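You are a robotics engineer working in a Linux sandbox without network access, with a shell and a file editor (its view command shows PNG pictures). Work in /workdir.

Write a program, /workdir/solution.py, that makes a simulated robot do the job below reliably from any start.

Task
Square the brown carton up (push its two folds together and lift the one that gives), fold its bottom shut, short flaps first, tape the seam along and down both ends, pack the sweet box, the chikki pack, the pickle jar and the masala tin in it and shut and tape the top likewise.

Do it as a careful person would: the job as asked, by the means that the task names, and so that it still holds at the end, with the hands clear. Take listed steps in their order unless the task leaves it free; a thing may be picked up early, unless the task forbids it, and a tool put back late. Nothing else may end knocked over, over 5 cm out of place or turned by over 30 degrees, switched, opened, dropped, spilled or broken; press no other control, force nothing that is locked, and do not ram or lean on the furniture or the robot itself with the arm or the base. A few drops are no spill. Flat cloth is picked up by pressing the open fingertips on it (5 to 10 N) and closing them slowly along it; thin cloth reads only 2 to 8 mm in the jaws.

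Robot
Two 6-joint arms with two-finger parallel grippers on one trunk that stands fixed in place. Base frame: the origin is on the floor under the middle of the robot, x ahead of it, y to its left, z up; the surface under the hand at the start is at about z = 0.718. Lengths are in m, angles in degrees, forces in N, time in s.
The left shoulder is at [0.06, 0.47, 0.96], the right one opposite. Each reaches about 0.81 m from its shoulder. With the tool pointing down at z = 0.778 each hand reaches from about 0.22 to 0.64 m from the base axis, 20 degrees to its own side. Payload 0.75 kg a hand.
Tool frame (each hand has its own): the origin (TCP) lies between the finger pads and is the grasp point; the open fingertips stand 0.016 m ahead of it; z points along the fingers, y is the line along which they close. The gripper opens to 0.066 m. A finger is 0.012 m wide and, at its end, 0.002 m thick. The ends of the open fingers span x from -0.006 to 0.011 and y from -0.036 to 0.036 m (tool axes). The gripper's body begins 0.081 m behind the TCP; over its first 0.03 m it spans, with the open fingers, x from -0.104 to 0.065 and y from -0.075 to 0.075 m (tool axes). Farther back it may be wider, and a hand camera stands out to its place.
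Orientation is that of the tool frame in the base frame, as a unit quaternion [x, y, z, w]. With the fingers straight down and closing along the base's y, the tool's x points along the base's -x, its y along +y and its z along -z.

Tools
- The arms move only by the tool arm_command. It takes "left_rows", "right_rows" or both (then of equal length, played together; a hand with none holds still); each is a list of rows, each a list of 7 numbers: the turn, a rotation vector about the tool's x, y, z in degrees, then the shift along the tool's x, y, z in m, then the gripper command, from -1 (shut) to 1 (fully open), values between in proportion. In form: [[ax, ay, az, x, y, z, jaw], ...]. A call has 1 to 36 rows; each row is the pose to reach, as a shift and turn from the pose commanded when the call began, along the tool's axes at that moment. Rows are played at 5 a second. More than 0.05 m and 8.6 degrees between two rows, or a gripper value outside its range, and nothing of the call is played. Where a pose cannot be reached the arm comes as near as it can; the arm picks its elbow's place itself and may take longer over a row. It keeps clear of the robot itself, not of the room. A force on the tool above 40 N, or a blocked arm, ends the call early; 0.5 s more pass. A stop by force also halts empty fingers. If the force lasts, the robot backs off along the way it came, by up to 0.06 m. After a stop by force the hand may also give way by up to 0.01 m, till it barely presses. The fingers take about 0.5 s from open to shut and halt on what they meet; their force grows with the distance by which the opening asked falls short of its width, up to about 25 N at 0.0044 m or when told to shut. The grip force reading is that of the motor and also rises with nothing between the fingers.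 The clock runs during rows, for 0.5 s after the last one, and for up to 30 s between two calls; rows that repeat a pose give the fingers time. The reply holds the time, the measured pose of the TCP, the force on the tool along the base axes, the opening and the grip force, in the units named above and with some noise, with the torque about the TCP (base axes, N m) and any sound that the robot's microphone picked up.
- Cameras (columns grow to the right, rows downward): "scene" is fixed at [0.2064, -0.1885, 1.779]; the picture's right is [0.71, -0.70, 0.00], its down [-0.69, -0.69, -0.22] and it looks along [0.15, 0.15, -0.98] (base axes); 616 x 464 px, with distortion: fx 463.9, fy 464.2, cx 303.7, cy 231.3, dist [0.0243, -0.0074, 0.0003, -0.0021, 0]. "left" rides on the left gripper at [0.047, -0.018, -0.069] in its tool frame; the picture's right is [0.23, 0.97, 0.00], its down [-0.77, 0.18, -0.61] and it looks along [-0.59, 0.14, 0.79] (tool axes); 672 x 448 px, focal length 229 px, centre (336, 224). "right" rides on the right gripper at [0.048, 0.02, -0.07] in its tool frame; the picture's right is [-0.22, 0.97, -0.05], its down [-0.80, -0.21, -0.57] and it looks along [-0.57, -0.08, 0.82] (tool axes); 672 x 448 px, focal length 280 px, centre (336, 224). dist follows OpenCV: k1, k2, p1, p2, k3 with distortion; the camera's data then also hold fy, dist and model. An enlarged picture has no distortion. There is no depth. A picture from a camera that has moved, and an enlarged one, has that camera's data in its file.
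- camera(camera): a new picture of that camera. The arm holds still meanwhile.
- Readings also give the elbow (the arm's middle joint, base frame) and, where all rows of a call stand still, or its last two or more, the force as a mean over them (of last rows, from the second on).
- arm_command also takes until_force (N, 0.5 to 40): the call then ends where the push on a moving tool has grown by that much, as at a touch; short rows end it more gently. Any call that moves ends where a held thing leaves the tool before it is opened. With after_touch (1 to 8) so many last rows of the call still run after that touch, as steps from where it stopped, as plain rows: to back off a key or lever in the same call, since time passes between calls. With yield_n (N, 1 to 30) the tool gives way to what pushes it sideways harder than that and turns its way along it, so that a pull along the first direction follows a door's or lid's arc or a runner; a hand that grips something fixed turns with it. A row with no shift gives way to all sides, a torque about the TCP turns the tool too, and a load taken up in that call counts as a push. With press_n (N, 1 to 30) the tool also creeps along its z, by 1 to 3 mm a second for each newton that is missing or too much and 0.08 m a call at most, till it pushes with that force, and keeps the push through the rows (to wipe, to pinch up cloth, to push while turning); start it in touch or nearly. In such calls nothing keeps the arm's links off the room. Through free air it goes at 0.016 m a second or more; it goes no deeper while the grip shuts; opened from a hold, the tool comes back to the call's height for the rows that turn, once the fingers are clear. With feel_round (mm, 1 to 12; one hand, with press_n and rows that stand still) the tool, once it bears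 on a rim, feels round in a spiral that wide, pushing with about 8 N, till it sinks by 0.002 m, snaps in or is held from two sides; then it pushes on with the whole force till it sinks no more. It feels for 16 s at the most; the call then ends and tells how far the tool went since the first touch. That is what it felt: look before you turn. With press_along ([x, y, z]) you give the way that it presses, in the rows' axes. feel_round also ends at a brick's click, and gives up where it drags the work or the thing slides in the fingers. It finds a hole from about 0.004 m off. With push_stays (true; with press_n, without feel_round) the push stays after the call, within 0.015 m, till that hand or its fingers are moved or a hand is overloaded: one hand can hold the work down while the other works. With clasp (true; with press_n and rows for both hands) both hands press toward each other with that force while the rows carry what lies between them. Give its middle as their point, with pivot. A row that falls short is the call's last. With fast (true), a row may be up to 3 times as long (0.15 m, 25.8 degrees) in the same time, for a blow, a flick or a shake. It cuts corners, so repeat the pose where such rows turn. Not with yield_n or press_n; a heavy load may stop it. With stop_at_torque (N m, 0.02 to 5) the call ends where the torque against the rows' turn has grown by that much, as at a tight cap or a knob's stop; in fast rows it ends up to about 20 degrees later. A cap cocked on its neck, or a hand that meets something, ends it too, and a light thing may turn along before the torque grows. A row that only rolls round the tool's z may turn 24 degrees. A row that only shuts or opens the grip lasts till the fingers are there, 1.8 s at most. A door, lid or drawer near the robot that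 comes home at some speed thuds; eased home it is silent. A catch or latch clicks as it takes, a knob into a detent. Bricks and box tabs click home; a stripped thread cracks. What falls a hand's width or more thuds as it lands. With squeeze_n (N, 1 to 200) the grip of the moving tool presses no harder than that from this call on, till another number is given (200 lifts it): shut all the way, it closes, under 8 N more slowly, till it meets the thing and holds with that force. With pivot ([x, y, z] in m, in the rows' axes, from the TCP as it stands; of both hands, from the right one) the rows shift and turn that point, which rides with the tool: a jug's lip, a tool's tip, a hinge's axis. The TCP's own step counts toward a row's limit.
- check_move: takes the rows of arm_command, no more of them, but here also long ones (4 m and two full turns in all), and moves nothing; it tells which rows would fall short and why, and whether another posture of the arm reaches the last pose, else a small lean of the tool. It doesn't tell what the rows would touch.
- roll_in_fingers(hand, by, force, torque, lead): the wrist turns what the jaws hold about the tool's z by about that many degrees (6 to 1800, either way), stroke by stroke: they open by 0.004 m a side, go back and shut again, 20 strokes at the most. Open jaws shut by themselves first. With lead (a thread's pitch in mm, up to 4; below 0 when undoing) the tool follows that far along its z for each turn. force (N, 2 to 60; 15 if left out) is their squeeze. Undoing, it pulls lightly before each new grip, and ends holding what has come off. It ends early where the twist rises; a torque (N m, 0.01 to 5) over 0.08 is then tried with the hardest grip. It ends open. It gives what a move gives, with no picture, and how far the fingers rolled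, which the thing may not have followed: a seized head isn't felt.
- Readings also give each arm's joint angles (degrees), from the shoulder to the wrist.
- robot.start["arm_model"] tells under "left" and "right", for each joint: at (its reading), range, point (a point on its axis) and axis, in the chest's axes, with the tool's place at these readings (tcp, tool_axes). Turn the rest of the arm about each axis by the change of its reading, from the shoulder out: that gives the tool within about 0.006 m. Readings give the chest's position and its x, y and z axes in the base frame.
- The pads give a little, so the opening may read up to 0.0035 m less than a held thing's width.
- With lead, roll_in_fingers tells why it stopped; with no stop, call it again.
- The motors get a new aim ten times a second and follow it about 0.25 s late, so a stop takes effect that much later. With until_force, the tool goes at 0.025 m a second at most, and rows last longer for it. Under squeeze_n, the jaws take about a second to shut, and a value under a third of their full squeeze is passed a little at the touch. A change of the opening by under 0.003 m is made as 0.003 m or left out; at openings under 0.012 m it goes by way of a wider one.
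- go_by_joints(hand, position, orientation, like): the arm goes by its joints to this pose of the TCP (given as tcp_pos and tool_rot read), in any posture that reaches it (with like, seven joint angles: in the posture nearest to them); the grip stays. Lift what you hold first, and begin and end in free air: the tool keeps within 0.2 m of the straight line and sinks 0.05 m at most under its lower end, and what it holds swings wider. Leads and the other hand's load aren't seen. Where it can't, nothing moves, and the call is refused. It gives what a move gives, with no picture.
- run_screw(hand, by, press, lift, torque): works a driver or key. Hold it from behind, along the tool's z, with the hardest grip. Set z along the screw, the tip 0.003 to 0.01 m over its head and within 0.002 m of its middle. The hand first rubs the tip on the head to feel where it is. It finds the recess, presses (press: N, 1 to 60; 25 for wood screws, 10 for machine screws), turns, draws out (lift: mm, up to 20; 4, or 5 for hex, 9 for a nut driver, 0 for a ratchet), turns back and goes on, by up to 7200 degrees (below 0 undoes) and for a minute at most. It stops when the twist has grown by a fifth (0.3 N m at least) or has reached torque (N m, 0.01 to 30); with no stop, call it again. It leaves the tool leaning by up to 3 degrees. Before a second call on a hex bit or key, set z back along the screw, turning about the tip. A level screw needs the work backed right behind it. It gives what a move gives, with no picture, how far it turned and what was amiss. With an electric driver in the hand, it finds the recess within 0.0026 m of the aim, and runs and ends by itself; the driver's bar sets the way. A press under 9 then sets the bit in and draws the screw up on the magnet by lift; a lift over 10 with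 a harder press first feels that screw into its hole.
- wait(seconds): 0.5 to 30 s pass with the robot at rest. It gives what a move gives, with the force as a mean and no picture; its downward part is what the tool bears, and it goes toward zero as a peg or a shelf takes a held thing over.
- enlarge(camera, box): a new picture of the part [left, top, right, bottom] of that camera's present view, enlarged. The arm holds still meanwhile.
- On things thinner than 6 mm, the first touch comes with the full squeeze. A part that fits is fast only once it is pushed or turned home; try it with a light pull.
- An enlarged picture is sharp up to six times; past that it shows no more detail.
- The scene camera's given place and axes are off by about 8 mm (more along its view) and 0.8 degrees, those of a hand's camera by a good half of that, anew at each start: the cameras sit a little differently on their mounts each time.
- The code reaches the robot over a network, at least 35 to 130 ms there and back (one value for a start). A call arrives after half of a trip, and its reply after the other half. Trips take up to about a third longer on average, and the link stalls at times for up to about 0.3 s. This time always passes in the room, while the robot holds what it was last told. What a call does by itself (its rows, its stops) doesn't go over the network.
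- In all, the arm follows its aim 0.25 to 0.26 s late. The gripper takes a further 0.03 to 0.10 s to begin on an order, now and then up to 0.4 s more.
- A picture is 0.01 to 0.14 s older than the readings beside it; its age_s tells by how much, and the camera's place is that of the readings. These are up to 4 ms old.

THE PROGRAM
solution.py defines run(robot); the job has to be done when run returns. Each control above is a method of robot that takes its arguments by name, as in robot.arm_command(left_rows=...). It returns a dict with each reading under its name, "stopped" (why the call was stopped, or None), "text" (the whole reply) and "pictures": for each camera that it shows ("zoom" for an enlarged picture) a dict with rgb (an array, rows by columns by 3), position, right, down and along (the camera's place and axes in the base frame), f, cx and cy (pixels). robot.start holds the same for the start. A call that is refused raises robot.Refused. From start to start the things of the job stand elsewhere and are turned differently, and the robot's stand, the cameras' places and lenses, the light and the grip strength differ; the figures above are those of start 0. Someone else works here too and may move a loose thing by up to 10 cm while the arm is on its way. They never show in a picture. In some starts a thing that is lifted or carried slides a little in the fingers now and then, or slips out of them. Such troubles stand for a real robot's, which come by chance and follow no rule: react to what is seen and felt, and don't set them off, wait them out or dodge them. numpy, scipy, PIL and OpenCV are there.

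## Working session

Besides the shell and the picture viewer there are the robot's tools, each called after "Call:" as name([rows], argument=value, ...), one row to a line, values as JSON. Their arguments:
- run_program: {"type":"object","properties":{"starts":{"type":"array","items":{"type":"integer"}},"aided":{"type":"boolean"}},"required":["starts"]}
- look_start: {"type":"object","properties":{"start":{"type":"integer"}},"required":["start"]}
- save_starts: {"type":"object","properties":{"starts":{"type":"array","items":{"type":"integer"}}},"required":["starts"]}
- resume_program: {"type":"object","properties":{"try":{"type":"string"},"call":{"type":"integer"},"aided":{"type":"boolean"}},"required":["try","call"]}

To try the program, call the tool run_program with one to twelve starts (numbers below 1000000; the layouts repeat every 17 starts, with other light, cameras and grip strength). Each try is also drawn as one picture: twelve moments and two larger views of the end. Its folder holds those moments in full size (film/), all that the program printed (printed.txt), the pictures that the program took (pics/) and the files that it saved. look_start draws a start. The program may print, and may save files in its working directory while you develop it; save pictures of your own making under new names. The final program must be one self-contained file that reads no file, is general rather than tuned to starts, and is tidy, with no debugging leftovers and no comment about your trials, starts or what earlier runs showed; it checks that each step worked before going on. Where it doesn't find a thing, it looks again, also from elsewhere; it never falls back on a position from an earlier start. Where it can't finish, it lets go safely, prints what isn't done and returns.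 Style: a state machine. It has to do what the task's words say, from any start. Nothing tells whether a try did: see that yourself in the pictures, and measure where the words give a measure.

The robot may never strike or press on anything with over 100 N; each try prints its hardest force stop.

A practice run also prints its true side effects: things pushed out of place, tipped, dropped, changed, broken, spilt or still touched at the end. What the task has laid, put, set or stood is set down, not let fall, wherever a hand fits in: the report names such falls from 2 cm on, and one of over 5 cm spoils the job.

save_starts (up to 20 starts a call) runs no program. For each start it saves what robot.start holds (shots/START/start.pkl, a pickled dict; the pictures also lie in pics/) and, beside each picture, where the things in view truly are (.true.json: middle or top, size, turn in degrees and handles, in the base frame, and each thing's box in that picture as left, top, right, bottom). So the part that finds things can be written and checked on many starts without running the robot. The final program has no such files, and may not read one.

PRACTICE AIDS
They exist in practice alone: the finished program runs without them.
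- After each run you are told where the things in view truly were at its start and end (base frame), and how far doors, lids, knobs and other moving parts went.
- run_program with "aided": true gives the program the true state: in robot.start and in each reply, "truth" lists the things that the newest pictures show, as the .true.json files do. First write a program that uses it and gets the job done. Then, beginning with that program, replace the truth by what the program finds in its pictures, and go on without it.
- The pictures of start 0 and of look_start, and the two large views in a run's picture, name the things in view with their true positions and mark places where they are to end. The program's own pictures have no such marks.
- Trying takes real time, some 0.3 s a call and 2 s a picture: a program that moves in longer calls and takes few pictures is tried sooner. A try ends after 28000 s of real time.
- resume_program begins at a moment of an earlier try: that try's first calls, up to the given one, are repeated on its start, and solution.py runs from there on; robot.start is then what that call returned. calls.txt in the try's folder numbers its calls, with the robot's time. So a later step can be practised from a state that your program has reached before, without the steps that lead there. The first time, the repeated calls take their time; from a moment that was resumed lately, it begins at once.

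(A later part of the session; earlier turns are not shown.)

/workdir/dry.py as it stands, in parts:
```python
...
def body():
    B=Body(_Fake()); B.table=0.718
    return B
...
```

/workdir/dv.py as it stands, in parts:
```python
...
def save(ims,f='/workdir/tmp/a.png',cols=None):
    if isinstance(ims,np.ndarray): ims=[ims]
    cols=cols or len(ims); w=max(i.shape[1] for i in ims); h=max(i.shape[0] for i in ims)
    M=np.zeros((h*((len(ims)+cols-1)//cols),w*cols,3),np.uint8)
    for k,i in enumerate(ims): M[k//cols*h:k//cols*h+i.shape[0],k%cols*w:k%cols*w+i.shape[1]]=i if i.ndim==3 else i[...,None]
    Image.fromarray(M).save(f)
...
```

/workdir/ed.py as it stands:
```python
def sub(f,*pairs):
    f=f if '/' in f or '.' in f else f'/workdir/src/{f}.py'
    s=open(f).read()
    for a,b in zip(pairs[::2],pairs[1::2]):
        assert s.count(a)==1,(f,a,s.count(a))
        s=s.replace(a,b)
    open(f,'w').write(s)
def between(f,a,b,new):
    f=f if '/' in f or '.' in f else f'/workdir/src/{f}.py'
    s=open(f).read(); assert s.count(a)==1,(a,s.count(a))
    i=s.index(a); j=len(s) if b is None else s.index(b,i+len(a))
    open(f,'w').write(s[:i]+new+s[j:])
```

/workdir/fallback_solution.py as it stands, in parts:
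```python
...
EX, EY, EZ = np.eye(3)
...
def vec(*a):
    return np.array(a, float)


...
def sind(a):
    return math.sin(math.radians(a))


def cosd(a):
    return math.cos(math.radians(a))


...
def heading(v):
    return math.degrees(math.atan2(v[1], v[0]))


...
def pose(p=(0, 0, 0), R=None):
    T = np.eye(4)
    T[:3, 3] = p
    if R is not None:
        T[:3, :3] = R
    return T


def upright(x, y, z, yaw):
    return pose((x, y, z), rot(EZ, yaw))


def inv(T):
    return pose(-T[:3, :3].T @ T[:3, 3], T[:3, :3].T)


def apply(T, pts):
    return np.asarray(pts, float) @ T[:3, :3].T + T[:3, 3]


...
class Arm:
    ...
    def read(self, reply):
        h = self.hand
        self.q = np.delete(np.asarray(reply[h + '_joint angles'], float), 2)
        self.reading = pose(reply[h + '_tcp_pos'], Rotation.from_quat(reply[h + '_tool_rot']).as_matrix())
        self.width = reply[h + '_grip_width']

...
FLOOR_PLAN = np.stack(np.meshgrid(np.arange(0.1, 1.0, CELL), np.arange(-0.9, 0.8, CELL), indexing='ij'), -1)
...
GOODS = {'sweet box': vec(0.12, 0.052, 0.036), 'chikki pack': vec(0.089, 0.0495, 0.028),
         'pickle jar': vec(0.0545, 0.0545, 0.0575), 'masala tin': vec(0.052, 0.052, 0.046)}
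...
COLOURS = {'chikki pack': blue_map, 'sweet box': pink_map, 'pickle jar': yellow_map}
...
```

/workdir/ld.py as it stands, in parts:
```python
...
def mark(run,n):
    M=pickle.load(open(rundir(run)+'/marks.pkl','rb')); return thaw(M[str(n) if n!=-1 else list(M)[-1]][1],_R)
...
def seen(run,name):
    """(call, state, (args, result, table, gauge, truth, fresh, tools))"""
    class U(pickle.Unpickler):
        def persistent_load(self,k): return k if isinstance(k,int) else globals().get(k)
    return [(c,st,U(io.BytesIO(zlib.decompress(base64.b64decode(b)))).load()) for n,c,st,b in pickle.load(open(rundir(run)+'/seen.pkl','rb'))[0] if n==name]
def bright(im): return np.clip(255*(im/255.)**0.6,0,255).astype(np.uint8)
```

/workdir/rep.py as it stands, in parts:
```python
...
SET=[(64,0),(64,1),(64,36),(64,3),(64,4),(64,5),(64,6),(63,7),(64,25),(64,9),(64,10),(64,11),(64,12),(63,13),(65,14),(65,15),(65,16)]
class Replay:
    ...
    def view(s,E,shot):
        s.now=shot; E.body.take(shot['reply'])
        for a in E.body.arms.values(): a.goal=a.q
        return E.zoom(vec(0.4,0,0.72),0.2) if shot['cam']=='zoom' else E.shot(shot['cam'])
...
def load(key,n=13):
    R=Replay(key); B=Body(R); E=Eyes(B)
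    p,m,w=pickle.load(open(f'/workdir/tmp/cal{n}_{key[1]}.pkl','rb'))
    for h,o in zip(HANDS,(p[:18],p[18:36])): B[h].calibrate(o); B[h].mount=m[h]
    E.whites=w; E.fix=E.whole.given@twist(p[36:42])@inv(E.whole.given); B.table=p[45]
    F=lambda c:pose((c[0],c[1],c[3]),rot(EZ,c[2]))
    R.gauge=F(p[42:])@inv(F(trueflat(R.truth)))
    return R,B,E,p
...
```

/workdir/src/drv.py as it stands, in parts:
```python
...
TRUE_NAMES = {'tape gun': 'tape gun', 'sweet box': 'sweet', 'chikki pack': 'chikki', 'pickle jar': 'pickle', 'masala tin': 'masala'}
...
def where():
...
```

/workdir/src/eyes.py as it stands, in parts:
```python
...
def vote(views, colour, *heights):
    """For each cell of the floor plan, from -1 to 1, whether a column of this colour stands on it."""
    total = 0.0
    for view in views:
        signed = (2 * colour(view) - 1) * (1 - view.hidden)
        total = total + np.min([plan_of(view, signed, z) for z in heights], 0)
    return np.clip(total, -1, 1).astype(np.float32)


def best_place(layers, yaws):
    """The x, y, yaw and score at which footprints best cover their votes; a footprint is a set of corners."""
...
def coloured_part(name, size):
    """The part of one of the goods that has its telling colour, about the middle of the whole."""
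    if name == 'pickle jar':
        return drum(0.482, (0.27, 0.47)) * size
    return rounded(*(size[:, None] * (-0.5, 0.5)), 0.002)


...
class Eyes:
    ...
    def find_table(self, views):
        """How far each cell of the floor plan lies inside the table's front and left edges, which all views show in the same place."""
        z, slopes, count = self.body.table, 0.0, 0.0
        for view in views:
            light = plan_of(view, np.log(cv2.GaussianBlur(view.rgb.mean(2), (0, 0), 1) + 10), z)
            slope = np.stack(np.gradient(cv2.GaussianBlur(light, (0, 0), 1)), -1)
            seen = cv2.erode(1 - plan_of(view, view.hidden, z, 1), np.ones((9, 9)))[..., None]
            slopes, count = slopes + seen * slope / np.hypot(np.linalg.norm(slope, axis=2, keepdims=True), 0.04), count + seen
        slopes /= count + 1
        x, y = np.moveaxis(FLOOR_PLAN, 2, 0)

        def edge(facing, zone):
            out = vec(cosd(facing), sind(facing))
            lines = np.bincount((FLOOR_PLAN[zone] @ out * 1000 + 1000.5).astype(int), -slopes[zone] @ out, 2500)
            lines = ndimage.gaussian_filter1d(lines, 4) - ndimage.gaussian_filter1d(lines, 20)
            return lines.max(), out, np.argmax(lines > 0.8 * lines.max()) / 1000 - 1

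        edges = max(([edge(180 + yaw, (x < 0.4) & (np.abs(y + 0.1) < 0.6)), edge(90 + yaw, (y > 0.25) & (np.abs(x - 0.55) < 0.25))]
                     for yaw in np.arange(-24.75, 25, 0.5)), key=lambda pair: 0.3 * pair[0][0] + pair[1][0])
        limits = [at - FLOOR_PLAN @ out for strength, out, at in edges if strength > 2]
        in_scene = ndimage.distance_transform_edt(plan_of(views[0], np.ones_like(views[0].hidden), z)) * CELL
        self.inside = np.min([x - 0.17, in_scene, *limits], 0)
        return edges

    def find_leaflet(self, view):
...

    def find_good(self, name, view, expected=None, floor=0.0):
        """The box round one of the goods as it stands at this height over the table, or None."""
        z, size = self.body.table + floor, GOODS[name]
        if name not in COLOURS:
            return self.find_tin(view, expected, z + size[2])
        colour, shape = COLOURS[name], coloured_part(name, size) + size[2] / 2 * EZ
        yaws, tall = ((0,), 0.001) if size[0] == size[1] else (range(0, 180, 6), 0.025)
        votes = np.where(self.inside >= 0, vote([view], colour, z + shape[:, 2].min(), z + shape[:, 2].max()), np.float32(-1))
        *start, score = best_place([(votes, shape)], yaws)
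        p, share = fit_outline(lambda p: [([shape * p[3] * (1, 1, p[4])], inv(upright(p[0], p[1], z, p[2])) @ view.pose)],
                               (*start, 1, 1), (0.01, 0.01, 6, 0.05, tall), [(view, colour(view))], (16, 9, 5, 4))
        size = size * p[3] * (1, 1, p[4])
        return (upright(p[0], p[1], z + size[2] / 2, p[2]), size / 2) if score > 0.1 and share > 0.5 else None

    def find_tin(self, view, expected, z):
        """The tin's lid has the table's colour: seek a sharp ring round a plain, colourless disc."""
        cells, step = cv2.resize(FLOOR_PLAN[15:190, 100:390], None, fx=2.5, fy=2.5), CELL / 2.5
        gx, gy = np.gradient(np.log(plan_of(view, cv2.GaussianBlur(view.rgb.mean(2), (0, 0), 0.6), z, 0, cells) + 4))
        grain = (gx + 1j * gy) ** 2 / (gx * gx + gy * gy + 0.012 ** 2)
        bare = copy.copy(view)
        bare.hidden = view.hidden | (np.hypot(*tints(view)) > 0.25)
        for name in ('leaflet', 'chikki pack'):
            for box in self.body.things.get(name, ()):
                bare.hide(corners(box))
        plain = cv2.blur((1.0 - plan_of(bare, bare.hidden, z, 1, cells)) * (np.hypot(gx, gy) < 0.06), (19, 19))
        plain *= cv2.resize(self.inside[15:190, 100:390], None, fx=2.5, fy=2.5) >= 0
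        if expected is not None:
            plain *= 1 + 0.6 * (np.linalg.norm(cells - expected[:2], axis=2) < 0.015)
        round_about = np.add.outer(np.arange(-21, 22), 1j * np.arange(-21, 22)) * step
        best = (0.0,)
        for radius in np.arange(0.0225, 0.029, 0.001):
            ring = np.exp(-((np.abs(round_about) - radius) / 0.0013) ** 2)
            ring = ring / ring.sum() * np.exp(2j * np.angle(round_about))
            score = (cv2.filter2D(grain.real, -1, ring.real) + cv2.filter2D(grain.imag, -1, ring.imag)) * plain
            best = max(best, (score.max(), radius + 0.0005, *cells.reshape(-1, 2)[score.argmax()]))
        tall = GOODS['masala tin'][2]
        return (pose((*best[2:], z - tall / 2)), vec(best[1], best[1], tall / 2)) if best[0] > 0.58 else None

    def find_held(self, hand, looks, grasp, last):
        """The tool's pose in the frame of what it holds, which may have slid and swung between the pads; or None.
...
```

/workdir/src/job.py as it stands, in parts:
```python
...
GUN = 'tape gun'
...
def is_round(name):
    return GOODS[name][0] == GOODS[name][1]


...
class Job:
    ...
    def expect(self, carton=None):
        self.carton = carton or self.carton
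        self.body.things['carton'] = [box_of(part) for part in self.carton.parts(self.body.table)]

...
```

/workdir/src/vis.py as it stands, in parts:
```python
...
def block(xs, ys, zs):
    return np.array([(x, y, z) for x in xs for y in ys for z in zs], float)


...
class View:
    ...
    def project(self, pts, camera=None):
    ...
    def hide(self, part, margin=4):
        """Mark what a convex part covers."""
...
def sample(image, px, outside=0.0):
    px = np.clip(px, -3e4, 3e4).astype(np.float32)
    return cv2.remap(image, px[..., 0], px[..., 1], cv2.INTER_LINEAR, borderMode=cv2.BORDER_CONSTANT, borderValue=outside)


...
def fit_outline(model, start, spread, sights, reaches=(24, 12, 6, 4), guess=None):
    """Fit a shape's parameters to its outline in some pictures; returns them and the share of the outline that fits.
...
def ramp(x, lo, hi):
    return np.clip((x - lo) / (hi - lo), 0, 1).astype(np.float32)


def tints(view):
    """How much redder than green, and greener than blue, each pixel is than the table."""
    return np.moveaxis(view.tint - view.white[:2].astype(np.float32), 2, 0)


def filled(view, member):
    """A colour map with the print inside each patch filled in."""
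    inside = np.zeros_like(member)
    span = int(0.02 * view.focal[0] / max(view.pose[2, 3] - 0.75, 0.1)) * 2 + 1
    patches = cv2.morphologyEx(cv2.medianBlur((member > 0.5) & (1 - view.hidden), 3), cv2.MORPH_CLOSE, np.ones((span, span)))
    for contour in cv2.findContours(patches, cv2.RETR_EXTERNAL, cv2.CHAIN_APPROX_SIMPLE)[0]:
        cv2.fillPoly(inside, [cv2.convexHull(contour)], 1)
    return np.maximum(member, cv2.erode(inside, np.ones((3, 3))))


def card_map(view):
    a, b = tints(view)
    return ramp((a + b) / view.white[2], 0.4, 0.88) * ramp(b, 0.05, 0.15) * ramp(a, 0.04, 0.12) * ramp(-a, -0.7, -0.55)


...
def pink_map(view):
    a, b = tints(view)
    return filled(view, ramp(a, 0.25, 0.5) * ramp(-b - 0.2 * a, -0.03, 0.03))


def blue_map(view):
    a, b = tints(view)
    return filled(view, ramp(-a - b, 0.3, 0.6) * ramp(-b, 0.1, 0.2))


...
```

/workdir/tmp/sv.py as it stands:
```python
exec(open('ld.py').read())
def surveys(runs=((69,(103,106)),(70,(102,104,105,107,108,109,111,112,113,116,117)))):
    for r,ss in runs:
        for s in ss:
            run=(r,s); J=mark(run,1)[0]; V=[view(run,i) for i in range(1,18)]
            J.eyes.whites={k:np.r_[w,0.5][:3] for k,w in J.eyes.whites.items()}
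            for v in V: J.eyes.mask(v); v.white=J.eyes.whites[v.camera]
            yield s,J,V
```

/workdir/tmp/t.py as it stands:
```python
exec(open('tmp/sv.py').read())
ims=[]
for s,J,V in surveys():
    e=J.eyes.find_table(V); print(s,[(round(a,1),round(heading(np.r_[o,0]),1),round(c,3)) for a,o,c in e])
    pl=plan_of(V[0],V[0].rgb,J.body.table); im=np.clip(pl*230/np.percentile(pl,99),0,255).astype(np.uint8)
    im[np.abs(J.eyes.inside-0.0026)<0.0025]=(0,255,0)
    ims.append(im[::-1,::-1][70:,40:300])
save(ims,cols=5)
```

View /workdir/tmp/a.png

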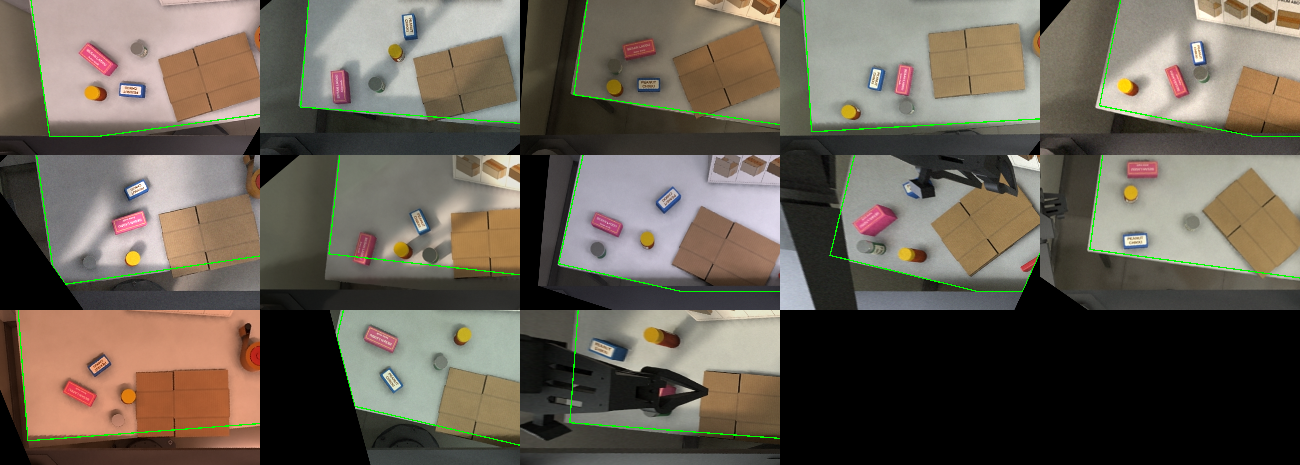

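```bash
cd /workdir && export OMP_NUM_THREADS=1 OPENBLAS_NUM_THREADS=1 && cat > tmp/e.py <<'E'
exec(open('ed.py').read())
sub('eyes','''            lines = np.bincount((FLOOR_PLAN[zone] @ out * 1000 + 1000.5).astype(int), -slopes[zone] @ out, 2500)
            lines = ndimage.gaussian_filter1d(lines, 4) - ndimage.gaussian_filter1d(lines, 20)
''','''            lines, lengths = (np.bincount((FLOOR_PLAN[zone] @ out * 1000 + 1000.5).astype(int), weights / (count[zone][:, 0] + 1), 2500)
                              for weights in (-slopes[zone] @ out, count[zone][:, 0]))
            lines = (smooth(lines, 4) - smooth(lines, 20)) / (smooth(lengths, 8) + 8)
''','        slopes /= count + 1\n        x, y = np.moveaxis(FLOOR_PLAN, 2, 0)\n','        (x, y), smooth = np.moveaxis(FLOOR_PLAN, 2, 0), ndimage.gaussian_filter1d\n','0.3 * pair[0][0] + pair[1][0]','pair[0][0] + pair[1][0]','strength > 2]','strength > 0.11]')
E
python3 tmp/e.py; sed -i 's/round(a,1)/round(a,2)/' tmp/t.py; python3 tmp/t.py | sed 's/np.float64//g'; cat > tmp/t2.py <<'E'
import sys; sys.path.insert(0,'/workdir')
from rep import *
for key in SET:
    R,B,E,p=load(key)
    sh=[R.shots[0]]+[s for s in R.shots if s['cam']=='left'][:8]+[s for s in R.shots if s['cam']=='right'][:8]
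    e=E.find_table([R.view(E,s) for s in sh]); print(key[1]%17+102,sh[0]['cam'],[(round(a,2),round(heading(np.r_[o,0]),1),round(c,3)) for a,o,c in e])
E
python3 tmp/t2.py | sed 's/np.float64//g'
```

```text
103 [((0.28), -172.3, (-0.202)), ((0.23), 97.8, (0.419))]
106 [((0.33), 175.8, (-0.251)), ((0.27), 85.8, (0.502))]
102 [((0.23), 172.2, (-0.272)), ((0.2), 82.2, (0.469))]
104 [((0.34), -176.8, (-0.217)), ((0.26), 93.2, (0.507))]
105 [((0.16), 166.3, (-0.481)), ((0.26), 76.2, (0.477))]
107 [((0.33), -171.8, (-0.251)), ((0.32), 98.3, (0.39))]
108 [((0.09), 173.8, (-0.276)), ((0.34), 83.8, (0.402))]
109 [((0.18), 166.8, (-0.165)), ((0.34), 76.8, (0.545))]
111 [((0.23), 165.8, (-0.199)), ((0.32), 75.8, (0.512))]
112 [((0.34), 172.2, (-0.275)), ((0.28), 82.2, (0.487))]
113 [((0.28), -175.8, (-0.231)), ((0.31), 94.2, (0.517))]
116 [((0.29), 166.8, (-0.261)), ((0.18), 76.8, (0.467))]
117 [((0.29), 175.8, (-0.231)), ((0.29), 85.8, (0.464))]
102 scene [((0.28), 170.8, (-0.268)), ((0.34), 80.8, (0.479))]
103 scene [((0.25), -172.3, (-0.202)), ((0.39), 97.8, (0.415))]
104 scene [((0.33), -177.3, (-0.222)), ((0.27), 92.8, (0.515))]
105 scene [((0.16), 167.8, (-0.471)), ((0.28), 77.8, (0.465))]
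106 scene [((0.33), 175.8, (-0.252)), ((0.31), 85.8, (0.503))]
107 scene [((0.3), -171.8, (-0.252)), ((0.31), 98.3, (0.39))]
108 scene [((0.1), 173.8, (-0.216)), ((0.37), 83.8, (0.401))]
109 scene [((0.19), 167.2, (-0.167)), ((0.34), 77.2, (0.542))]
110 scene [((0.46), 179.2, (-0.268)), ((0.3), 89.2, (0.393))]
111 scene [((0.29), 165.8, (-0.2)), ((0.36), 75.8, (0.508))]
112 scene [((0.4), 172.2, (-0.276)), ((0.26), 82.2, (0.487))]
113 scene [((0.3), -175.8, (-0.231)), ((0.34), 94.2, (0.517))]
114 scene [((0.16), 174.8, (-0.455)), ((0.31), 84.8, (0.468))]
115 scene [((0.37), -170.8, (-0.204)), ((0.2), 99.2, (0.497))]
116 scene [((0.31), 166.8, (-0.263)), ((0.19), 76.8, (0.466))]
117 scene [((0.32), 175.3, (-0.236)), ((0.38), 85.2, (0.463))]
118 scene [((0.32), -175.8, (-0.227)), ((0.31), 94.2, (0.462))]
```

```bash
cd /workdir && export OMP_NUM_THREADS=1 OPENBLAS_NUM_THREADS=1 && cat > tmp/e.py <<'E'
exec(open('ed.py').read())
sub('eyes','def edge(facing, zone):','def edge(facing, zone, innermost):','''(smooth(lengths, 8) + 8)
''','''(smooth(lengths, 8) + 8) * (np.arange(2500) / 1000 - 1 > innermost)
''','(x < 0.4) & (np.abs(y + 0.1) < 0.6)), edge(90 + yaw, (y > 0.25) & (np.abs(x - 0.55) < 0.25))','np.abs(y + 0.1) < 0.6, -0.35), edge(90 + yaw, np.abs(x - 0.55) < 0.25, 0.3)','strength > 0.11','strength > 0.1')
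E
python3 tmp/e.py; (python3 tmp/t.py;  python3 tmp/t2.py) | sed 's/np.float64//g; s/[][(),]//g' | sort | paste - - 
```

```text
Traceback (most recent call last):
  File "/workdir/tmp/t.py", line 4, in <module>
    e=J.eyes.find_table(V); print(s,[(round(a,2),round(heading(np.r_[o,0]),1),round(c,3)) for a,o,c in e])
  File "/workdir/src/eyes.py", line 263, in find_table
    edges = max(([edge(180 + yaw, np.abs(y + 0.1) < 0.6, -0.35), edge(90 + yaw, np.abs(x - 0.55) < 0.25, 0.3)]
  File "/workdir/src/eyes.py", line 263, in <genexpr>
    edges = max(([edge(180 + yaw, np.abs(y + 0.1) < 0.6, -0.35), edge(90 + yaw, np.abs(x - 0.55) < 0.25, 0.3)]
                  ~~~~^^^^^^^^^^^^^^^^^^^^^^^^^^^^^^^^^^^^^^^^^
  File "/workdir/src/eyes.py", line 258, in edge
    lines, lengths = (np.bincount((FLOOR_PLAN[zone] @ out * 1000 + 1000.5).astype(int), weights / (count[zone][:, 0] + 1), 2500)
    ^^^^^^^^^^^^^^
  File "/workdir/src/eyes.py", line 258, in <genexpr>
    lines, lengths = (np.bincount((FLOOR_PLAN[zone] @ out * 1000 + 1000.5).astype(int), weights / (count[zone][:, 0] + 1), 2500)
                      ~~~~~~~~~~~^^^^^^^^^^^^^^^^^^^^^^^^^^^^^^^^^^^^^^^^^^^^^^^^^^^^^^^^^^^^^^^^^^^^^^^^^^^^^^^^^^^^^^^^^^^^^^^
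ValueError: 'list' argument must have no negative elements
Traceback (most recent call last):
  File "/workdir/tmp/t2.py", line 6, in <module>
    e=E.find_table([R.view(E,s) for s in sh]); print(key[1]%17+102,sh[0]['cam'],[(round(a,2),round(heading(np.r_[o,0]),1),round(c,3)) for a,o,c in e])
  File "<string>", line 263, in find_table
  File "<string>", line 263, in <genexpr>
  File "<string>", line 258, in edge
  File "<string>", line 258, in <genexpr>
ValueError: 'list' argument must have no negative elements
```

```bash
cd /workdir && export OMP_NUM_THREADS=1 OPENBLAS_NUM_THREADS=1 && cat > tmp/e.py <<'E'
exec(open('ed.py').read())
between('eyes','        def edge(facing, zone, innermost):','        edges = max(','''        def edge(facing, band, innermost):
            out = vec(cosd(facing), sind(facing))
            beyond = ((FLOOR_PLAN @ out - innermost) * 1000).round().astype(int)
            zone = band & (beyond >= 0)
            lines, lengths = (np.bincount(beyond[zone], weights / (count[zone][:, 0] + 1)) for weights in (-slopes[zone] @ out, count[zone][:, 0]))
            lines = (smooth(lines, 4) - smooth(lines, 20)) / (smooth(lengths, 8) + 8)
            return lines.max(), out, innermost + np.argmax(lines > 0.8 * lines.max()) / 1000

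''')
E
python3 tmp/e.py; (python3 tmp/t.py;  python3 tmp/t2.py) 2>&1 | sed 's/np.float64//g; s/[][(),]//g' | sort | paste - - | tail -16
```

```text
102 0.23 172.2 -0.272 0.2 82.2 0.469	102 scene 0.28 170.8 -0.268 0.34 80.8 0.479
103 0.28 -172.3 -0.202 0.23 97.8 0.419	103 scene 0.25 -172.3 -0.202 0.39 97.8 0.415
104 0.34 -176.8 -0.217 0.26 93.2 0.507	104 scene 0.33 -177.3 -0.222 0.27 92.8 0.515
105 0.16 165.2 -0.182 0.24 75.2 0.485	105 scene 0.2 170.2 -0.208 0.23 80.2 0.444
106 0.33 175.8 -0.251 0.27 85.8 0.502	106 scene 0.33 175.8 -0.252 0.31 85.8 0.503
107 0.33 -171.8 -0.251 0.32 98.3 0.39	107 scene 0.3 -171.8 -0.252 0.31 98.3 0.39
108 0.09 173.8 -0.276 0.34 83.8 0.402	108 scene 0.1 173.8 -0.216 0.37 83.8 0.401
109 0.18 166.8 -0.165 0.34 76.8 0.545	109 scene 0.19 167.2 -0.167 0.34 77.2 0.542
110 scene 0.46 179.2 -0.268 0.3 89.2 0.393	111 0.23 165.8 -0.199 0.32 75.8 0.512
111 scene 0.29 165.8 -0.2 0.36 75.8 0.508	112 0.34 172.2 -0.275 0.28 82.2 0.487
112 scene 0.4 172.2 -0.276 0.26 82.2 0.487	113 0.28 -175.8 -0.231 0.31 94.2 0.517
113 scene 0.3 -175.8 -0.231 0.34 94.2 0.517	114 scene 0.16 174.8 -0.207 0.31 84.8 0.468
115 scene 0.37 -170.8 -0.204 0.2 99.2 0.497	116 0.29 166.8 -0.261 0.18 76.8 0.467
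116 scene 0.31 166.8 -0.263 0.19 76.8 0.466	117 0.29 175.8 -0.231 0.29 85.8 0.464
117 scene 0.32 175.3 -0.236 0.38 85.2 0.463	118 scene 0.32 -175.8 -0.227 0.31 94.2 0.462
```

```bash
cd /workdir && export OMP_NUM_THREADS=1 OPENBLAS_NUM_THREADS=1 && cat > tmp/e.py <<'E'
exec(open('ed.py').read())
sub('eyes','''            slope = np.stack(np.gradient(cv2.GaussianBlur(light, (0, 0), 1)), -1)
''','''            slope = np.stack(np.gradient(cv2.GaussianBlur(light, (0, 0), 1)), -1)
            slope /= np.hypot(cv2.dilate(np.linalg.norm(slope, axis=2), np.ones((5, 5))), 0.04)[..., None]
''','seen * slope / np.hypot(np.linalg.norm(slope, axis=2, keepdims=True), 0.04), count','seen * slope, count')
E
python3 tmp/e.py; (python3 tmp/t.py;  python3 tmp/t2.py) 2>&1 | sed 's/np.float64//g; s/[][(),]//g' | sort | paste - - | tail -16
```

```text
102 0.16 171.8 -0.271 0.19 81.8 0.475	102 scene 0.25 170.8 -0.266 0.33 80.8 0.482
103 0.22 -171.8 -0.195 0.19 98.3 0.414	103 scene 0.19 -171.8 -0.196 0.37 98.3 0.411
104 0.28 -176.8 -0.217 0.22 93.2 0.508	104 scene 0.27 -177.3 -0.221 0.22 92.8 0.515
105 0.12 166.3 -0.185 0.24 76.2 0.479	105 scene 0.13 166.3 -0.18 0.24 76.2 0.481
106 0.23 175.8 -0.251 0.23 85.8 0.503	106 scene 0.23 175.3 -0.249 0.29 85.2 0.508
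107 0.27 -171.8 -0.249 0.3 98.3 0.391	107 scene 0.24 -171.8 -0.25 0.29 98.3 0.391
108 0.07 173.8 -0.276 0.32 83.8 0.403	108 scene 0.07 173.8 -0.215 0.35 83.8 0.403
109 0.14 167.8 -0.168 0.34 77.8 0.539	109 scene 0.16 167.8 -0.17 0.33 77.8 0.54
110 scene 0.4 179.2 -0.266 0.29 89.2 0.394	111 0.18 166.3 -0.201 0.3 76.2 0.509
111 scene 0.22 166.8 -0.204 0.37 76.8 0.502	112 0.29 172.2 -0.272 0.26 82.2 0.489
112 scene 0.35 171.8 -0.272 0.26 81.8 0.494	113 0.22 -175.8 -0.23 0.3 94.2 0.519
113 scene 0.23 -175.8 -0.23 0.32 94.2 0.519	114 scene 0.09 173.2 -0.22 0.33 83.2 0.484
115 scene 0.34 -170.8 -0.203 0.19 99.2 0.498	116 0.18 169.2 -0.269 0.2 79.2 0.444
116 scene 0.25 167.2 -0.263 0.21 77.2 0.465	117 0.21 175.8 -0.229 0.28 85.8 0.466
117 scene 0.19 174.8 -0.232 0.33 84.8 0.469	118 scene 0.22 -175.3 -0.22 0.3 94.8 0.458
```

```bash
cd /workdir && export OMP_NUM_THREADS=1 OPENBLAS_NUM_THREADS=1 && cat > tmp/e.py <<'E'
exec(open('ed.py').read())
sub('eyes','strength > 0.1]','strength > 0.04]','        return edges\n','','np.where(self.inside >= 0, vote','np.where(self.inside > -0.1, vote','fx=2.5, fy=2.5) >= 0','fx=2.5, fy=2.5) > -0.1')
E
python3 tmp/e.py
cat > tmp/gev.py <<'E'
"""gev.py part(0/1) : goods detector over recorded spots"""
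exec(open('/workdir/ld.py').read())
RUNS=[(69,103),(69,106)]+[(70,s) for s in (102,104,105,107,108,109,111,112,113,116,117)]
def cases(run):
    J=mark(run,1)[0]; C=seen(run,'find_carton'); last={}
    for c,st,(a,r,table,gauge,truth,fresh,tools) in seen(run,'spot'):
        name,views,before=a
        if name==GUN: continue
        t=next((t for n,t in truth.items() if TRUE_NAMES[name] in n and 'foot_top_z' in t),None)
        if t is None: continue
        T=gauge@upright(*t['centre'],t['yaw']); v=view(run,views[0])
        key=(name,st,tuple(np.round(T[:2,3],2)),tuple(np.round(v.pose[:3,3],2)),tuple(v.centre.round()))
        if key in last: continue
        last[key]=1
        cs=[x[2][1] for x in C if x[0]<=c]; J.body.table=table; J.expect(cs[-1] if cs else J.carton)
        yield J,name,v,before,r,T
def err(name,F,T):
    if F is None: return None
    return round(1000*np.linalg.norm((F-T)[:2,3]),1), 0 if is_round(name) else round(abs((heading(F[:3,0])-heading(T[:3,0])+90)%180-90),1)
if __name__=='__main__' and len(sys.argv)>1:
    out=[]
    for run in RUNS[int(sys.argv[1])::2]:
        for J,name,v,before,r,T in cases(run):
            if len(sys.argv)>2 and name[0] not in sys.argv[2]: continue
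            f=J.eyes.find_good(name,v,None if before is None else before[:3,3])
            out.append((run,v.index,v.camera,name,round(np.linalg.norm(v.pose[:3,3]-T[:3,3]),2),err(name,r,T),err(name,f and f[0],T)))
    pickle.dump(out,open(f'/workdir/tmp/gev{sys.argv[1]}.pkl','wb'))
E
cat > tmp/gev.sh <<'E'
cd /workdir; export OMP_NUM_THREADS=1 OPENBLAS_NUM_THREADS=1
python3 tmp/gev.py 0 $1 & python3 tmp/gev.py 1 $1; wait
python3 - <<'P' | sed 's/np.float64//g'
import pickle,numpy as np
O=sum((pickle.load(open(f'/workdir/tmp/gev{i}.pkl','rb')) for i in (0,1)),[])
for name in sorted({o[3] for o in O}):
    for kind,f in (('scene',lambda o:o[2]=='scene'),('far',lambda o:o[2]!='scene' and o[4]>0.22),('hover',lambda o:o[4]<=0.22)):
        S=[o for o in O if o[3]==name and f(o)]
        print(name,kind,len(S),*[f"| n{len(e)} "+(str(np.percentile(e,(50,95,100)).round(1)) if e else '') for k in (5,6) for e in [[o[k][0] for o in S if o[k]]]])
for o in O:
    if o[6] and (o[6][0]>(5 if o[4]<0.22 else 12) or o[6][1]>4) or (o[5] or o[4]<0.22) and not o[6]: print(*o)
P
E
time bash tmp/gev.sh
```

```text
chikki pack scene 76 | n56 [ 1.6  4.  59.3] | n56 [ 1.6  4.  59.3]
chikki pack far 5 | n5 [ 1.4 22.  27. ] | n5 [ 1.4 22.  27. ]
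chikki pack hover 52 | n50 [ 1.4  3.3 22.4] | n50 [ 1.4  3.3 22.4]
masala tin scene 82 | n50 [ 2.3  5.9 10. ] | n50 [ 2.3  5.9 10. ]
masala tin far 24 | n8 [2.  6.7 8.1] | n8 [2.  6.7 8.1]
masala tin hover 38 | n38 [1.9 4.5 5.9] | n38 [1.9 5.7 5.9]
pickle jar scene 71 | n55 [2.1 3.6 9.1] | n55 [2.1 3.6 9.1]
pickle jar far 14 | n4 [2.4 5.  5.4] | n4 [2.4 5.  5.4]
pickle jar hover 42 | n42 [ 1.   3.8 19.5] | n42 [ 1.   3.8 19.5]
sweet box scene 80 | n48 [2.1 3.6 3.9] | n48 [2.1 3.6 3.9]
sweet box far 14 | n8 [1.6 5.9 5.9] | n8 [1.6 5.9 5.9]
sweet box hover 58 | n55 [ 1.5  4.7 31.9] | n55 [1.4 4.5 5.3]
(69, 103) 33 left masala tin 0.19 ((5.7), 0) ((5.7), 0)
(69, 103) 157 left masala tin 0.19 ((5.9), 0) ((5.9), 0)
(70, 105) 20 left sweet box 0.16 ((5.3), 0.2) ((5.3), 0.2)
(70, 105) 30 left masala tin 0.13 ((4.1), 0) ((5.7), 0)
(70, 111) 38 left chikki pack 0.43 ((27.0), 89.6) ((27.0), 89.6)
(70, 111) 201 scene chikki pack 1.36 ((6.3), 5.9) ((6.3), 5.9)
(70, 111) 243 scene chikki pack 1.36 ((59.3), 7.0) ((59.3), 7.0)
(70, 113) 23 left pickle jar 0.21 ((19.5), 0) ((19.5), 0)
(70, 117) 24 left sweet box 0.18 None None
(70, 117) 26 left sweet box 0.13 None None
(70, 117) 161 left sweet box 0.19 ((5.2), 0.2) ((5.2), 0.2)
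(70, 117) 162 left sweet box 0.13 None None
(69, 106) 24 left chikki pack 0.14 None None
(70, 104) 133 left chikki pack 0.19 None None
(70, 104) 135 left chikki pack 0.13 ((22.4), 0.0) ((22.4), 0.0)
real	0m53.633s
user	1m21.613s
sys	0m1.029s
```

```bash
cd /workdir && export OMP_NUM_THREADS=1 OPENBLAS_NUM_THREADS=1 && cat > tmp/cm.py <<'E'
"""cm.py run:start:p:map ... : pictures beside their colour maps"""
exec(open('ld.py').read())
ims=[]
for a in sys.argv[1:]:
    r,s,i,cm=a.split(':'); v=view((int(r),int(s)),int(i)); m=np.clip(globals()[cm+'_map'](v),0,1)
    ims+=[cv2.resize(x,(300,200),interpolation=cv2.INTER_AREA) for x in (bright(v.rgb),np.dstack([m*255,m*255,np.maximum(m,v.hidden*0.5)*255]).astype(np.uint8))]
save(ims,cols=4)
E
python3 tmp/cm.py 70:113:23:yellow 70:117:24:pink 70:117:162:pink 69:106:24:blue 70:104:133:blue 70:111:38:blue
```

```text
(no output)
```

View /workdir/tmp/a.png

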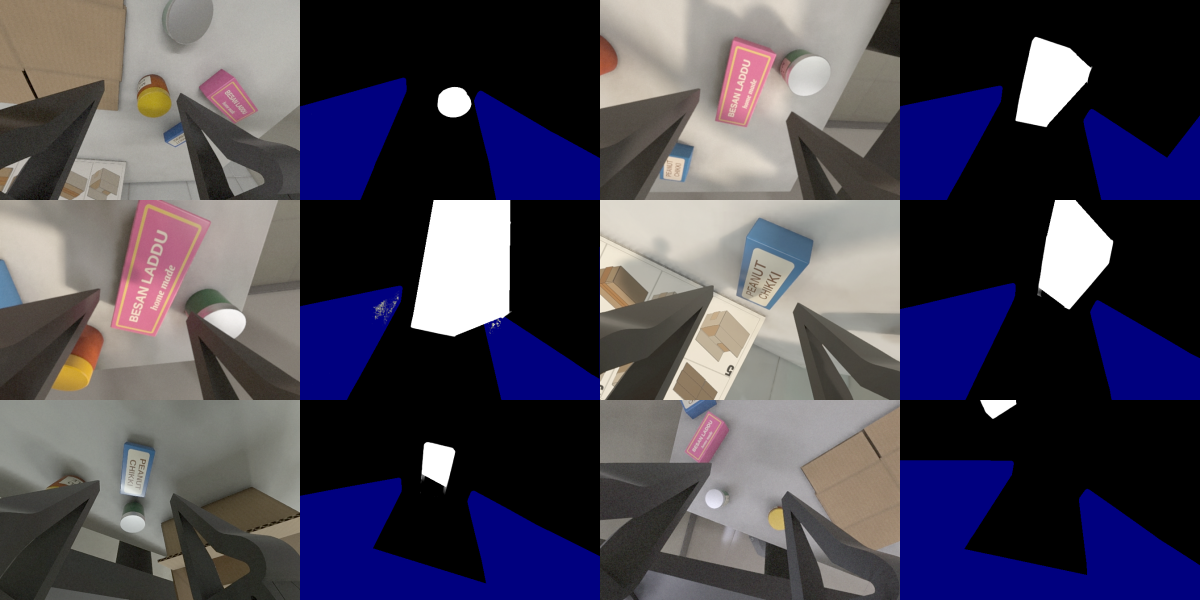

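```bash
cd /workdir && export OMP_NUM_THREADS=1 OPENBLAS_NUM_THREADS=1 && cat > tmp/e.py <<'E'
exec(open('ed.py').read())
between('vis','def filled(','def card_map','''def filled(view, depth):
    """The patches of a colour with their print filled in, summed over several depths of it, as glints pale it and shadows take it on."""
    total = np.zeros(depth.shape, np.float32)
    span = int(0.02 * view.focal[0] / max(view.pose[2, 3] - 0.75, 0.1)) * 2 + 1
    for level in (0.27, 0.45, 0.7, 1.0):
        patches = cv2.morphologyEx(cv2.medianBlur((depth > level) & (1 - view.hidden), 3), cv2.MORPH_CLOSE, np.ones((span, span)))
        for contour in cv2.findContours(patches, cv2.RETR_EXTERNAL, cv2.CHAIN_APPROX_SIMPLE)[0]:
            cv2.fillPoly(patches, [cv2.convexHull(contour)], 1)
        total += np.maximum(cv2.erode(patches, np.ones((3, 3))), depth > level) / np.float32(3)
    return total


''')
sub('vis','filled(view, ramp(a, 0.25, 0.5) * ramp(-b - 0.2 * a, -0.03, 0.03))','filled(view, 1.25 * a * (b < -0.2 * a))',
'filled(view, ramp(-a - b, 0.3, 0.6) * ramp(-b, 0.1, 0.2))','filled(view, np.minimum(-a - b, -3 * b))')
between('eyes','    def find_good(','    def find_tin','''    def find_good(self, name, view, expected=None, floor=0.0):
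        """The box round one of the goods as it stands at this height over the table; None unless most of it is in sight."""
        z = self.body.table + floor
        top = z + GOODS[name][2]
        view = copy.copy(view)
        view.hidden = view.hidden.copy()
        for part in map(corners, self.body.things['carton']):
            if part[:, 2].max() > top:
                view.hide(np.maximum(part, (-9, -9, top)), 1)
        box = self.find_coloured(name, view, z) if name in COLOURS else self.find_tin(view, expected, top)
        if box:
            lid = apply(box[0], block(*[np.linspace(-0.8, 0.8, 6)] * 2, (1,)) * box[1])
            if sample(view.hidden, view.project(lid[None]), 1).mean() < 0.4:
                return box
        return None

    def find_coloured(self, name, view, z):
        size, member = GOODS[name], COLOURS[name](view)
        shape = coloured_part(name, size) + size[2] / 2 * EZ
        yaws, tall, slides = ((0,), 0.001, (0,)) if size[0] == size[1] else (range(0, 180, 6), 0.025, (0, -0.012, 0.012))
        votes = np.where(self.inside > -0.1, vote([view], lambda _: member, z + shape[:, 2].min(), z + shape[:, 2].max()), np.float32(-1))
        x, y, yaw, score = best_place([(votes, shape)], yaws)
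        p, share = max((fit_outline(lambda p: [([shape * p[3] * (1, 1, p[4])], inv(upright(p[0], p[1], z, p[2])) @ view.pose)],
                                    (x + slide * cosd(yaw), y + slide * sind(yaw), yaw, 1, 1), (0.01, 0.01, 6, 0.05, tall), [(view, member)], (16, 9, 5, 4))
                        for slide in slides), key=lambda fit: fit[1] - abs(fit[0][3] - 1))
        size = size * p[3] * (1, 1, p[4])
        return (upright(p[0], p[1], z + size[2] / 2, p[2]), size / 2) if score > 0.1 and share > 0.5 else None

''')
sub('eyes','return np.clip(total, -1, 1).astype','return np.clip(total, -1, 1 if len(views) > 1 else 2).astype')
E
python3 tmp/e.py; bash tmp/gev.sh
```

```text
chikki pack scene 76 | n56 [ 1.6  4.  59.3] | n54 [1.6 3.9 4.2]
chikki pack far 5 | n5 [ 1.4 22.  27. ] | n3 [1.4 2.  2.1]
chikki pack hover 52 | n50 [ 1.4  3.3 22.4] | n52 [ 1.4  3.  24.9]
masala tin scene 82 | n50 [ 2.3  5.9 10. ] | n50 [ 2.3  5.9 10. ]
masala tin far 24 | n8 [2.  6.7 8.1] | n8 [2.  6.7 8.1]
masala tin hover 38 | n38 [1.9 4.5 5.9] | n38 [1.9 5.7 5.9]
pickle jar scene 71 | n55 [2.1 3.6 9.1] | n55 [ 2.1  3.6 11.9]
pickle jar far 14 | n4 [2.4 5.  5.4] | n1 [5.4 5.4 5.4]
pickle jar hover 42 | n42 [ 1.   3.8 19.5] | n42 [ 1.   3.8 19.5]
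sweet box scene 80 | n48 [2.1 3.6 3.9] | n46 [2.  4.  4.2]
sweet box far 14 | n8 [1.6 5.9 5.9] | n8 [1.6 5.9 5.9]
sweet box hover 58 | n55 [ 1.5  4.7 31.9] | n57 [1.4 4.2 5.3]
(69, 103) 33 left masala tin 0.19 ((5.7), 0) ((5.7), 0)
(69, 103) 157 left masala tin 0.19 ((5.9), 0) ((5.9), 0)
(70, 105) 20 left sweet box 0.16 ((5.3), 0.2) ((5.3), 0.2)
(70, 105) 30 left masala tin 0.13 ((4.1), 0) ((5.7), 0)
(70, 111) 18 scene sweet box 1.25 ((1.3), 0.1) None
(70, 111) 26 scene sweet box 1.3 ((1.6), 1.3) None
(70, 111) 30 left chikki pack 0.36 ((1.4), 0.1) None
(70, 111) 38 left chikki pack 0.43 ((27.0), 89.6) None
(70, 111) 50 left pickle jar 0.39 ((2.0), 0) None
(70, 111) 186 left pickle jar 0.39 ((2.1), 0) None
(70, 111) 201 scene chikki pack 1.36 ((6.3), 5.9) None
(70, 111) 208 left pickle jar 0.39 ((2.7), 0) None
(70, 111) 243 scene chikki pack 1.36 ((59.3), 7.0) None
(70, 113) 23 left pickle jar 0.21 ((19.5), 0) ((19.5), 0)
(70, 117) 26 left sweet box 0.13 None None
(70, 117) 134 left sweet box 0.33 ((1.0), 0.9) None
(70, 104) 135 left chikki pack 0.13 ((22.4), 0.0) ((24.9), 0.0)
```

```bash
cd /workdir && export OMP_NUM_THREADS=1 OPENBLAS_NUM_THREADS=1 && sed -i "s/_map'\](v),0,1)/_map'](v)*0.75,0,1)/" tmp/cm.py && python3 tmp/cm.py 70:104:135:blue 70:117:26:pink 70:111:50:yellow 70:111:18:pink
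```

```text
(no output)
```

View /workdir/tmp/a.png

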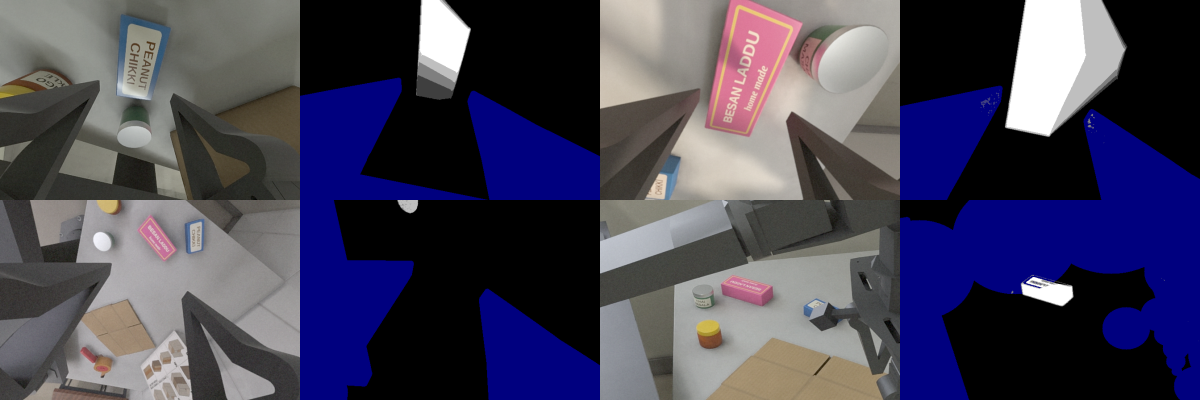

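```bash
cd /workdir && export OMP_NUM_THREADS=1 OPENBLAS_NUM_THREADS=1 && cat > tmp/e.py <<'E'
exec(open('ed.py').read())
sub('vis','int(0.02 * view.focal[0]','int(0.003 * view.focal[0]',"as glints pale it and shadows take it on","as glints pale it and neighbours mirror it")
E
python3 tmp/e.py; bash tmp/gev.sh cs; cat > tmp/hev.py <<'E'
exec(open('/workdir/tmp/gev.py').read().split("if __name__")[0])
for run in RUNS:
    J=mark(run,1)[0]; o=[]
    for c,st,((i,hand,looks,grasp,hold),r,table,gauge,truth,fresh,tools) in (seen(run,'find_held') if run[0]>69 else []):
        if len(looks)>1: continue
        v=view(run,i); J.eyes.shot=lambda h:v; J.body[hand].width=v.arms[hand][2]
        name={pink_map:'sweet',blue_map:'chikki',yellow_map:'pickle'}[looks[0][1]]
        t=next(t for n,t in truth.items() if name in n and 'foot_top_z' in t)
        n=J.eyes.find_held(hand,looks,grasp,hold)
        f=lambda H:'None' if H is None else f"{np.linalg.norm((tools[hand][0]@inv(H))[:3,3]-apply(gauge,t['centre']))*1000:.0f}/{abs(math.degrees(math.acos((tools[hand][0]@inv(H))[2,2]))-t['tilt']):.0f}"
        o.append(f'{name[0]}{i}:{f(r)}>{f(n)}')
    print(run[1],*o)
E
python3 tmp/hev.py
```

```text
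chikki pack scene 76 | n56 [ 1.6  4.  59.3] | n54 [1.6 3.8 4.2]
chikki pack far 5 | n5 [ 1.4 22.  27. ] | n3 [1.4 2.  2.1]
chikki pack hover 52 | n50 [ 1.4  3.3 22.4] | n51 [ 1.3  3.  24.7]
sweet box scene 80 | n48 [2.1 3.6 3.9] | n46 [2.  4.  4.3]
sweet box far 14 | n8 [1.6 5.9 5.9] | n7 [1.5 5.  5.9]
sweet box hover 58 | n55 [ 1.5  4.7 31.9] | n58 [1.5 4.2 5.3]
(70, 105) 20 left sweet box 0.16 ((5.3), 0.2) ((5.3), 0.2)
(70, 111) 18 scene sweet box 1.25 ((1.3), 0.1) None
(70, 111) 26 scene sweet box 1.3 ((1.6), 1.3) None
(70, 111) 30 left chikki pack 0.36 ((1.4), 0.1) None
(70, 111) 38 left chikki pack 0.43 ((27.0), 89.6) None
(70, 111) 201 scene chikki pack 1.36 ((6.3), 5.9) None
(70, 111) 228 scene chikki pack 1.36 ((2.0), 1.1) ((0.5), 4.2)
(70, 111) 243 scene chikki pack 1.36 ((59.3), 7.0) None
(70, 117) 33 left sweet box 0.33 ((5.8), 0.7) None
(70, 117) 134 left sweet box 0.33 ((1.0), 0.9) None
(70, 104) 133 left chikki pack 0.19 None None
(70, 104) 135 left chikki pack 0.13 ((22.4), 0.0) ((24.7), 0.0)
103
106
102 s28:2/1>2/0 c32:2/1>2/1 s126:2/1>2/1 c133:2/0>2/0 p140:2/1>2/1
104 s21:1/1>1/1 c25:4/0>4/0 s128:1/1>1/0
105 s23:6/0>6/0 c27:3/0>2/1 s152:1/0>1/0 c159:2/0>2/0 p166:2/0>2/0
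107 s23:2/0>2/0 c27:1/0>1/1 p31:1/0>1/0 s154:1/0>1/0 c161:1/0>1/0 p168:1/1>1/1
108
109 s21:1/1>1/1 c25:2/1>2/0 p29:1/1>1/1 s131:0/1>0/1 c138:1/0>1/0 p145:1/0>1/0
111 s25:1/0>0/0 c33:3/3>2/4 p41:1/1>1/1 s211:2/0>2/0 c238:2/0>2/0
112 c132:1/0>1/0 p139:0/0>0/0 s146:1/0>1/0 s153:2/0>1/0 p160:1/0>1/0
113 c21:0/0>0/0 p27:1/0>1/0 s128:1/1>1/1 c135:1/1>0/1 p142:1/0>1/0
116 s21:4/0>5/0 c25:3/0>3/1 p29:2/1>2/1 p33:4/1>4/1 s127:3/0>3/0 c134:2/0>2/0 c141:3/0>2/0 p148:2/1>2/1 p155:2/0>2/0
117 s28:7/3>6/0 p37:6/5>6/5 s170:6/5>1/1 s197:2/1>3/1 s211:4/5>2/0 s212:4/5>2/0
```

```bash
cd /workdir && export OMP_NUM_THREADS=1 OPENBLAS_NUM_THREADS=1 && python3 tmp/cm.py 70:104:135:blue 70:104:133:blue; cat > tmp/t.py <<'E'
exec(open('ld.py').read())
v=view((70,104),135); a,b=tints(v)
for r in (10,30,45,60,150,200,210,214,218,224): c=int(300-r*0.155); print(r,v.rgb[r,c],round(-a[r,c]-b[r,c],2),round(-b[r,c],2))
E
python3 tmp/t.py
```

```text
10 [51. 51. 44.] -0.07 -0.06
30 [35. 37. 31.] -0.05 -0.07
45 [17. 36. 58.] 1.12 0.5
60 [99. 99. 81.] -0.14 -0.11
150 [50. 66. 86.] 0.52 0.3
200 [141. 153. 167.] 0.23 0.16
210 [108. 124. 145.] 0.34 0.23
214 [60. 74. 91.] 0.36 0.24
218 [78. 82. 76.] 0.04 0.02
224 [80. 80. 77.] 0.03 0.02
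```

View /workdir/tmp/a.png

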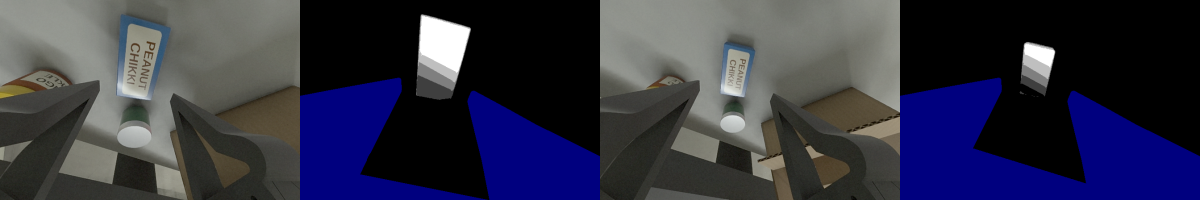

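```bash
cd /workdir && export OMP_NUM_THREADS=1 OPENBLAS_NUM_THREADS=1 && cat > tmp/t.py <<'E'
exec(open('/workdir/tmp/gev.py').read().split("if __name__")[0])
_f=fit_outline; _b=best_place
def fit_outline(*a): r=_f(*a); print('  ',r); return r
def best_place(*a): r=_b(*a); print(np.round(r,3)); return r
for J,name,v,before,r,T in cases((70,104)):
    if v.index in (133,135): print(T[:3,3],heading(T[:3,0])); J.eyes.find_good(name,v)
E
python3 tmp/t.py
```

```text
[0.372 0.282 0.727] -149.682256014913
[ 0.38   0.284 42.     0.055]
   (array([ 0.373,  0.283, 30.456,  0.928,  0.998]), 0.676056338028169)
   (array([ 0.373,  0.283, 30.431,  0.928,  0.997]), 0.676056338028169)
   (array([ 0.394,  0.295, 30.774,  0.925,  0.998]), 0.4125)
[0.372 0.282 0.727] -149.682256014913
[ 0.396  0.3   42.     0.387]
   (array([ 0.393,  0.295, 30.303,  0.928,  0.997]), 0.6043956043956044)
   (array([ 0.385,  0.29 , 30.368,  0.926,  0.997]), 0.5784313725490197)
   (array([ 0.403,  0.301, 30.168,  0.928,  0.997]), 0.5487804878048781)
```

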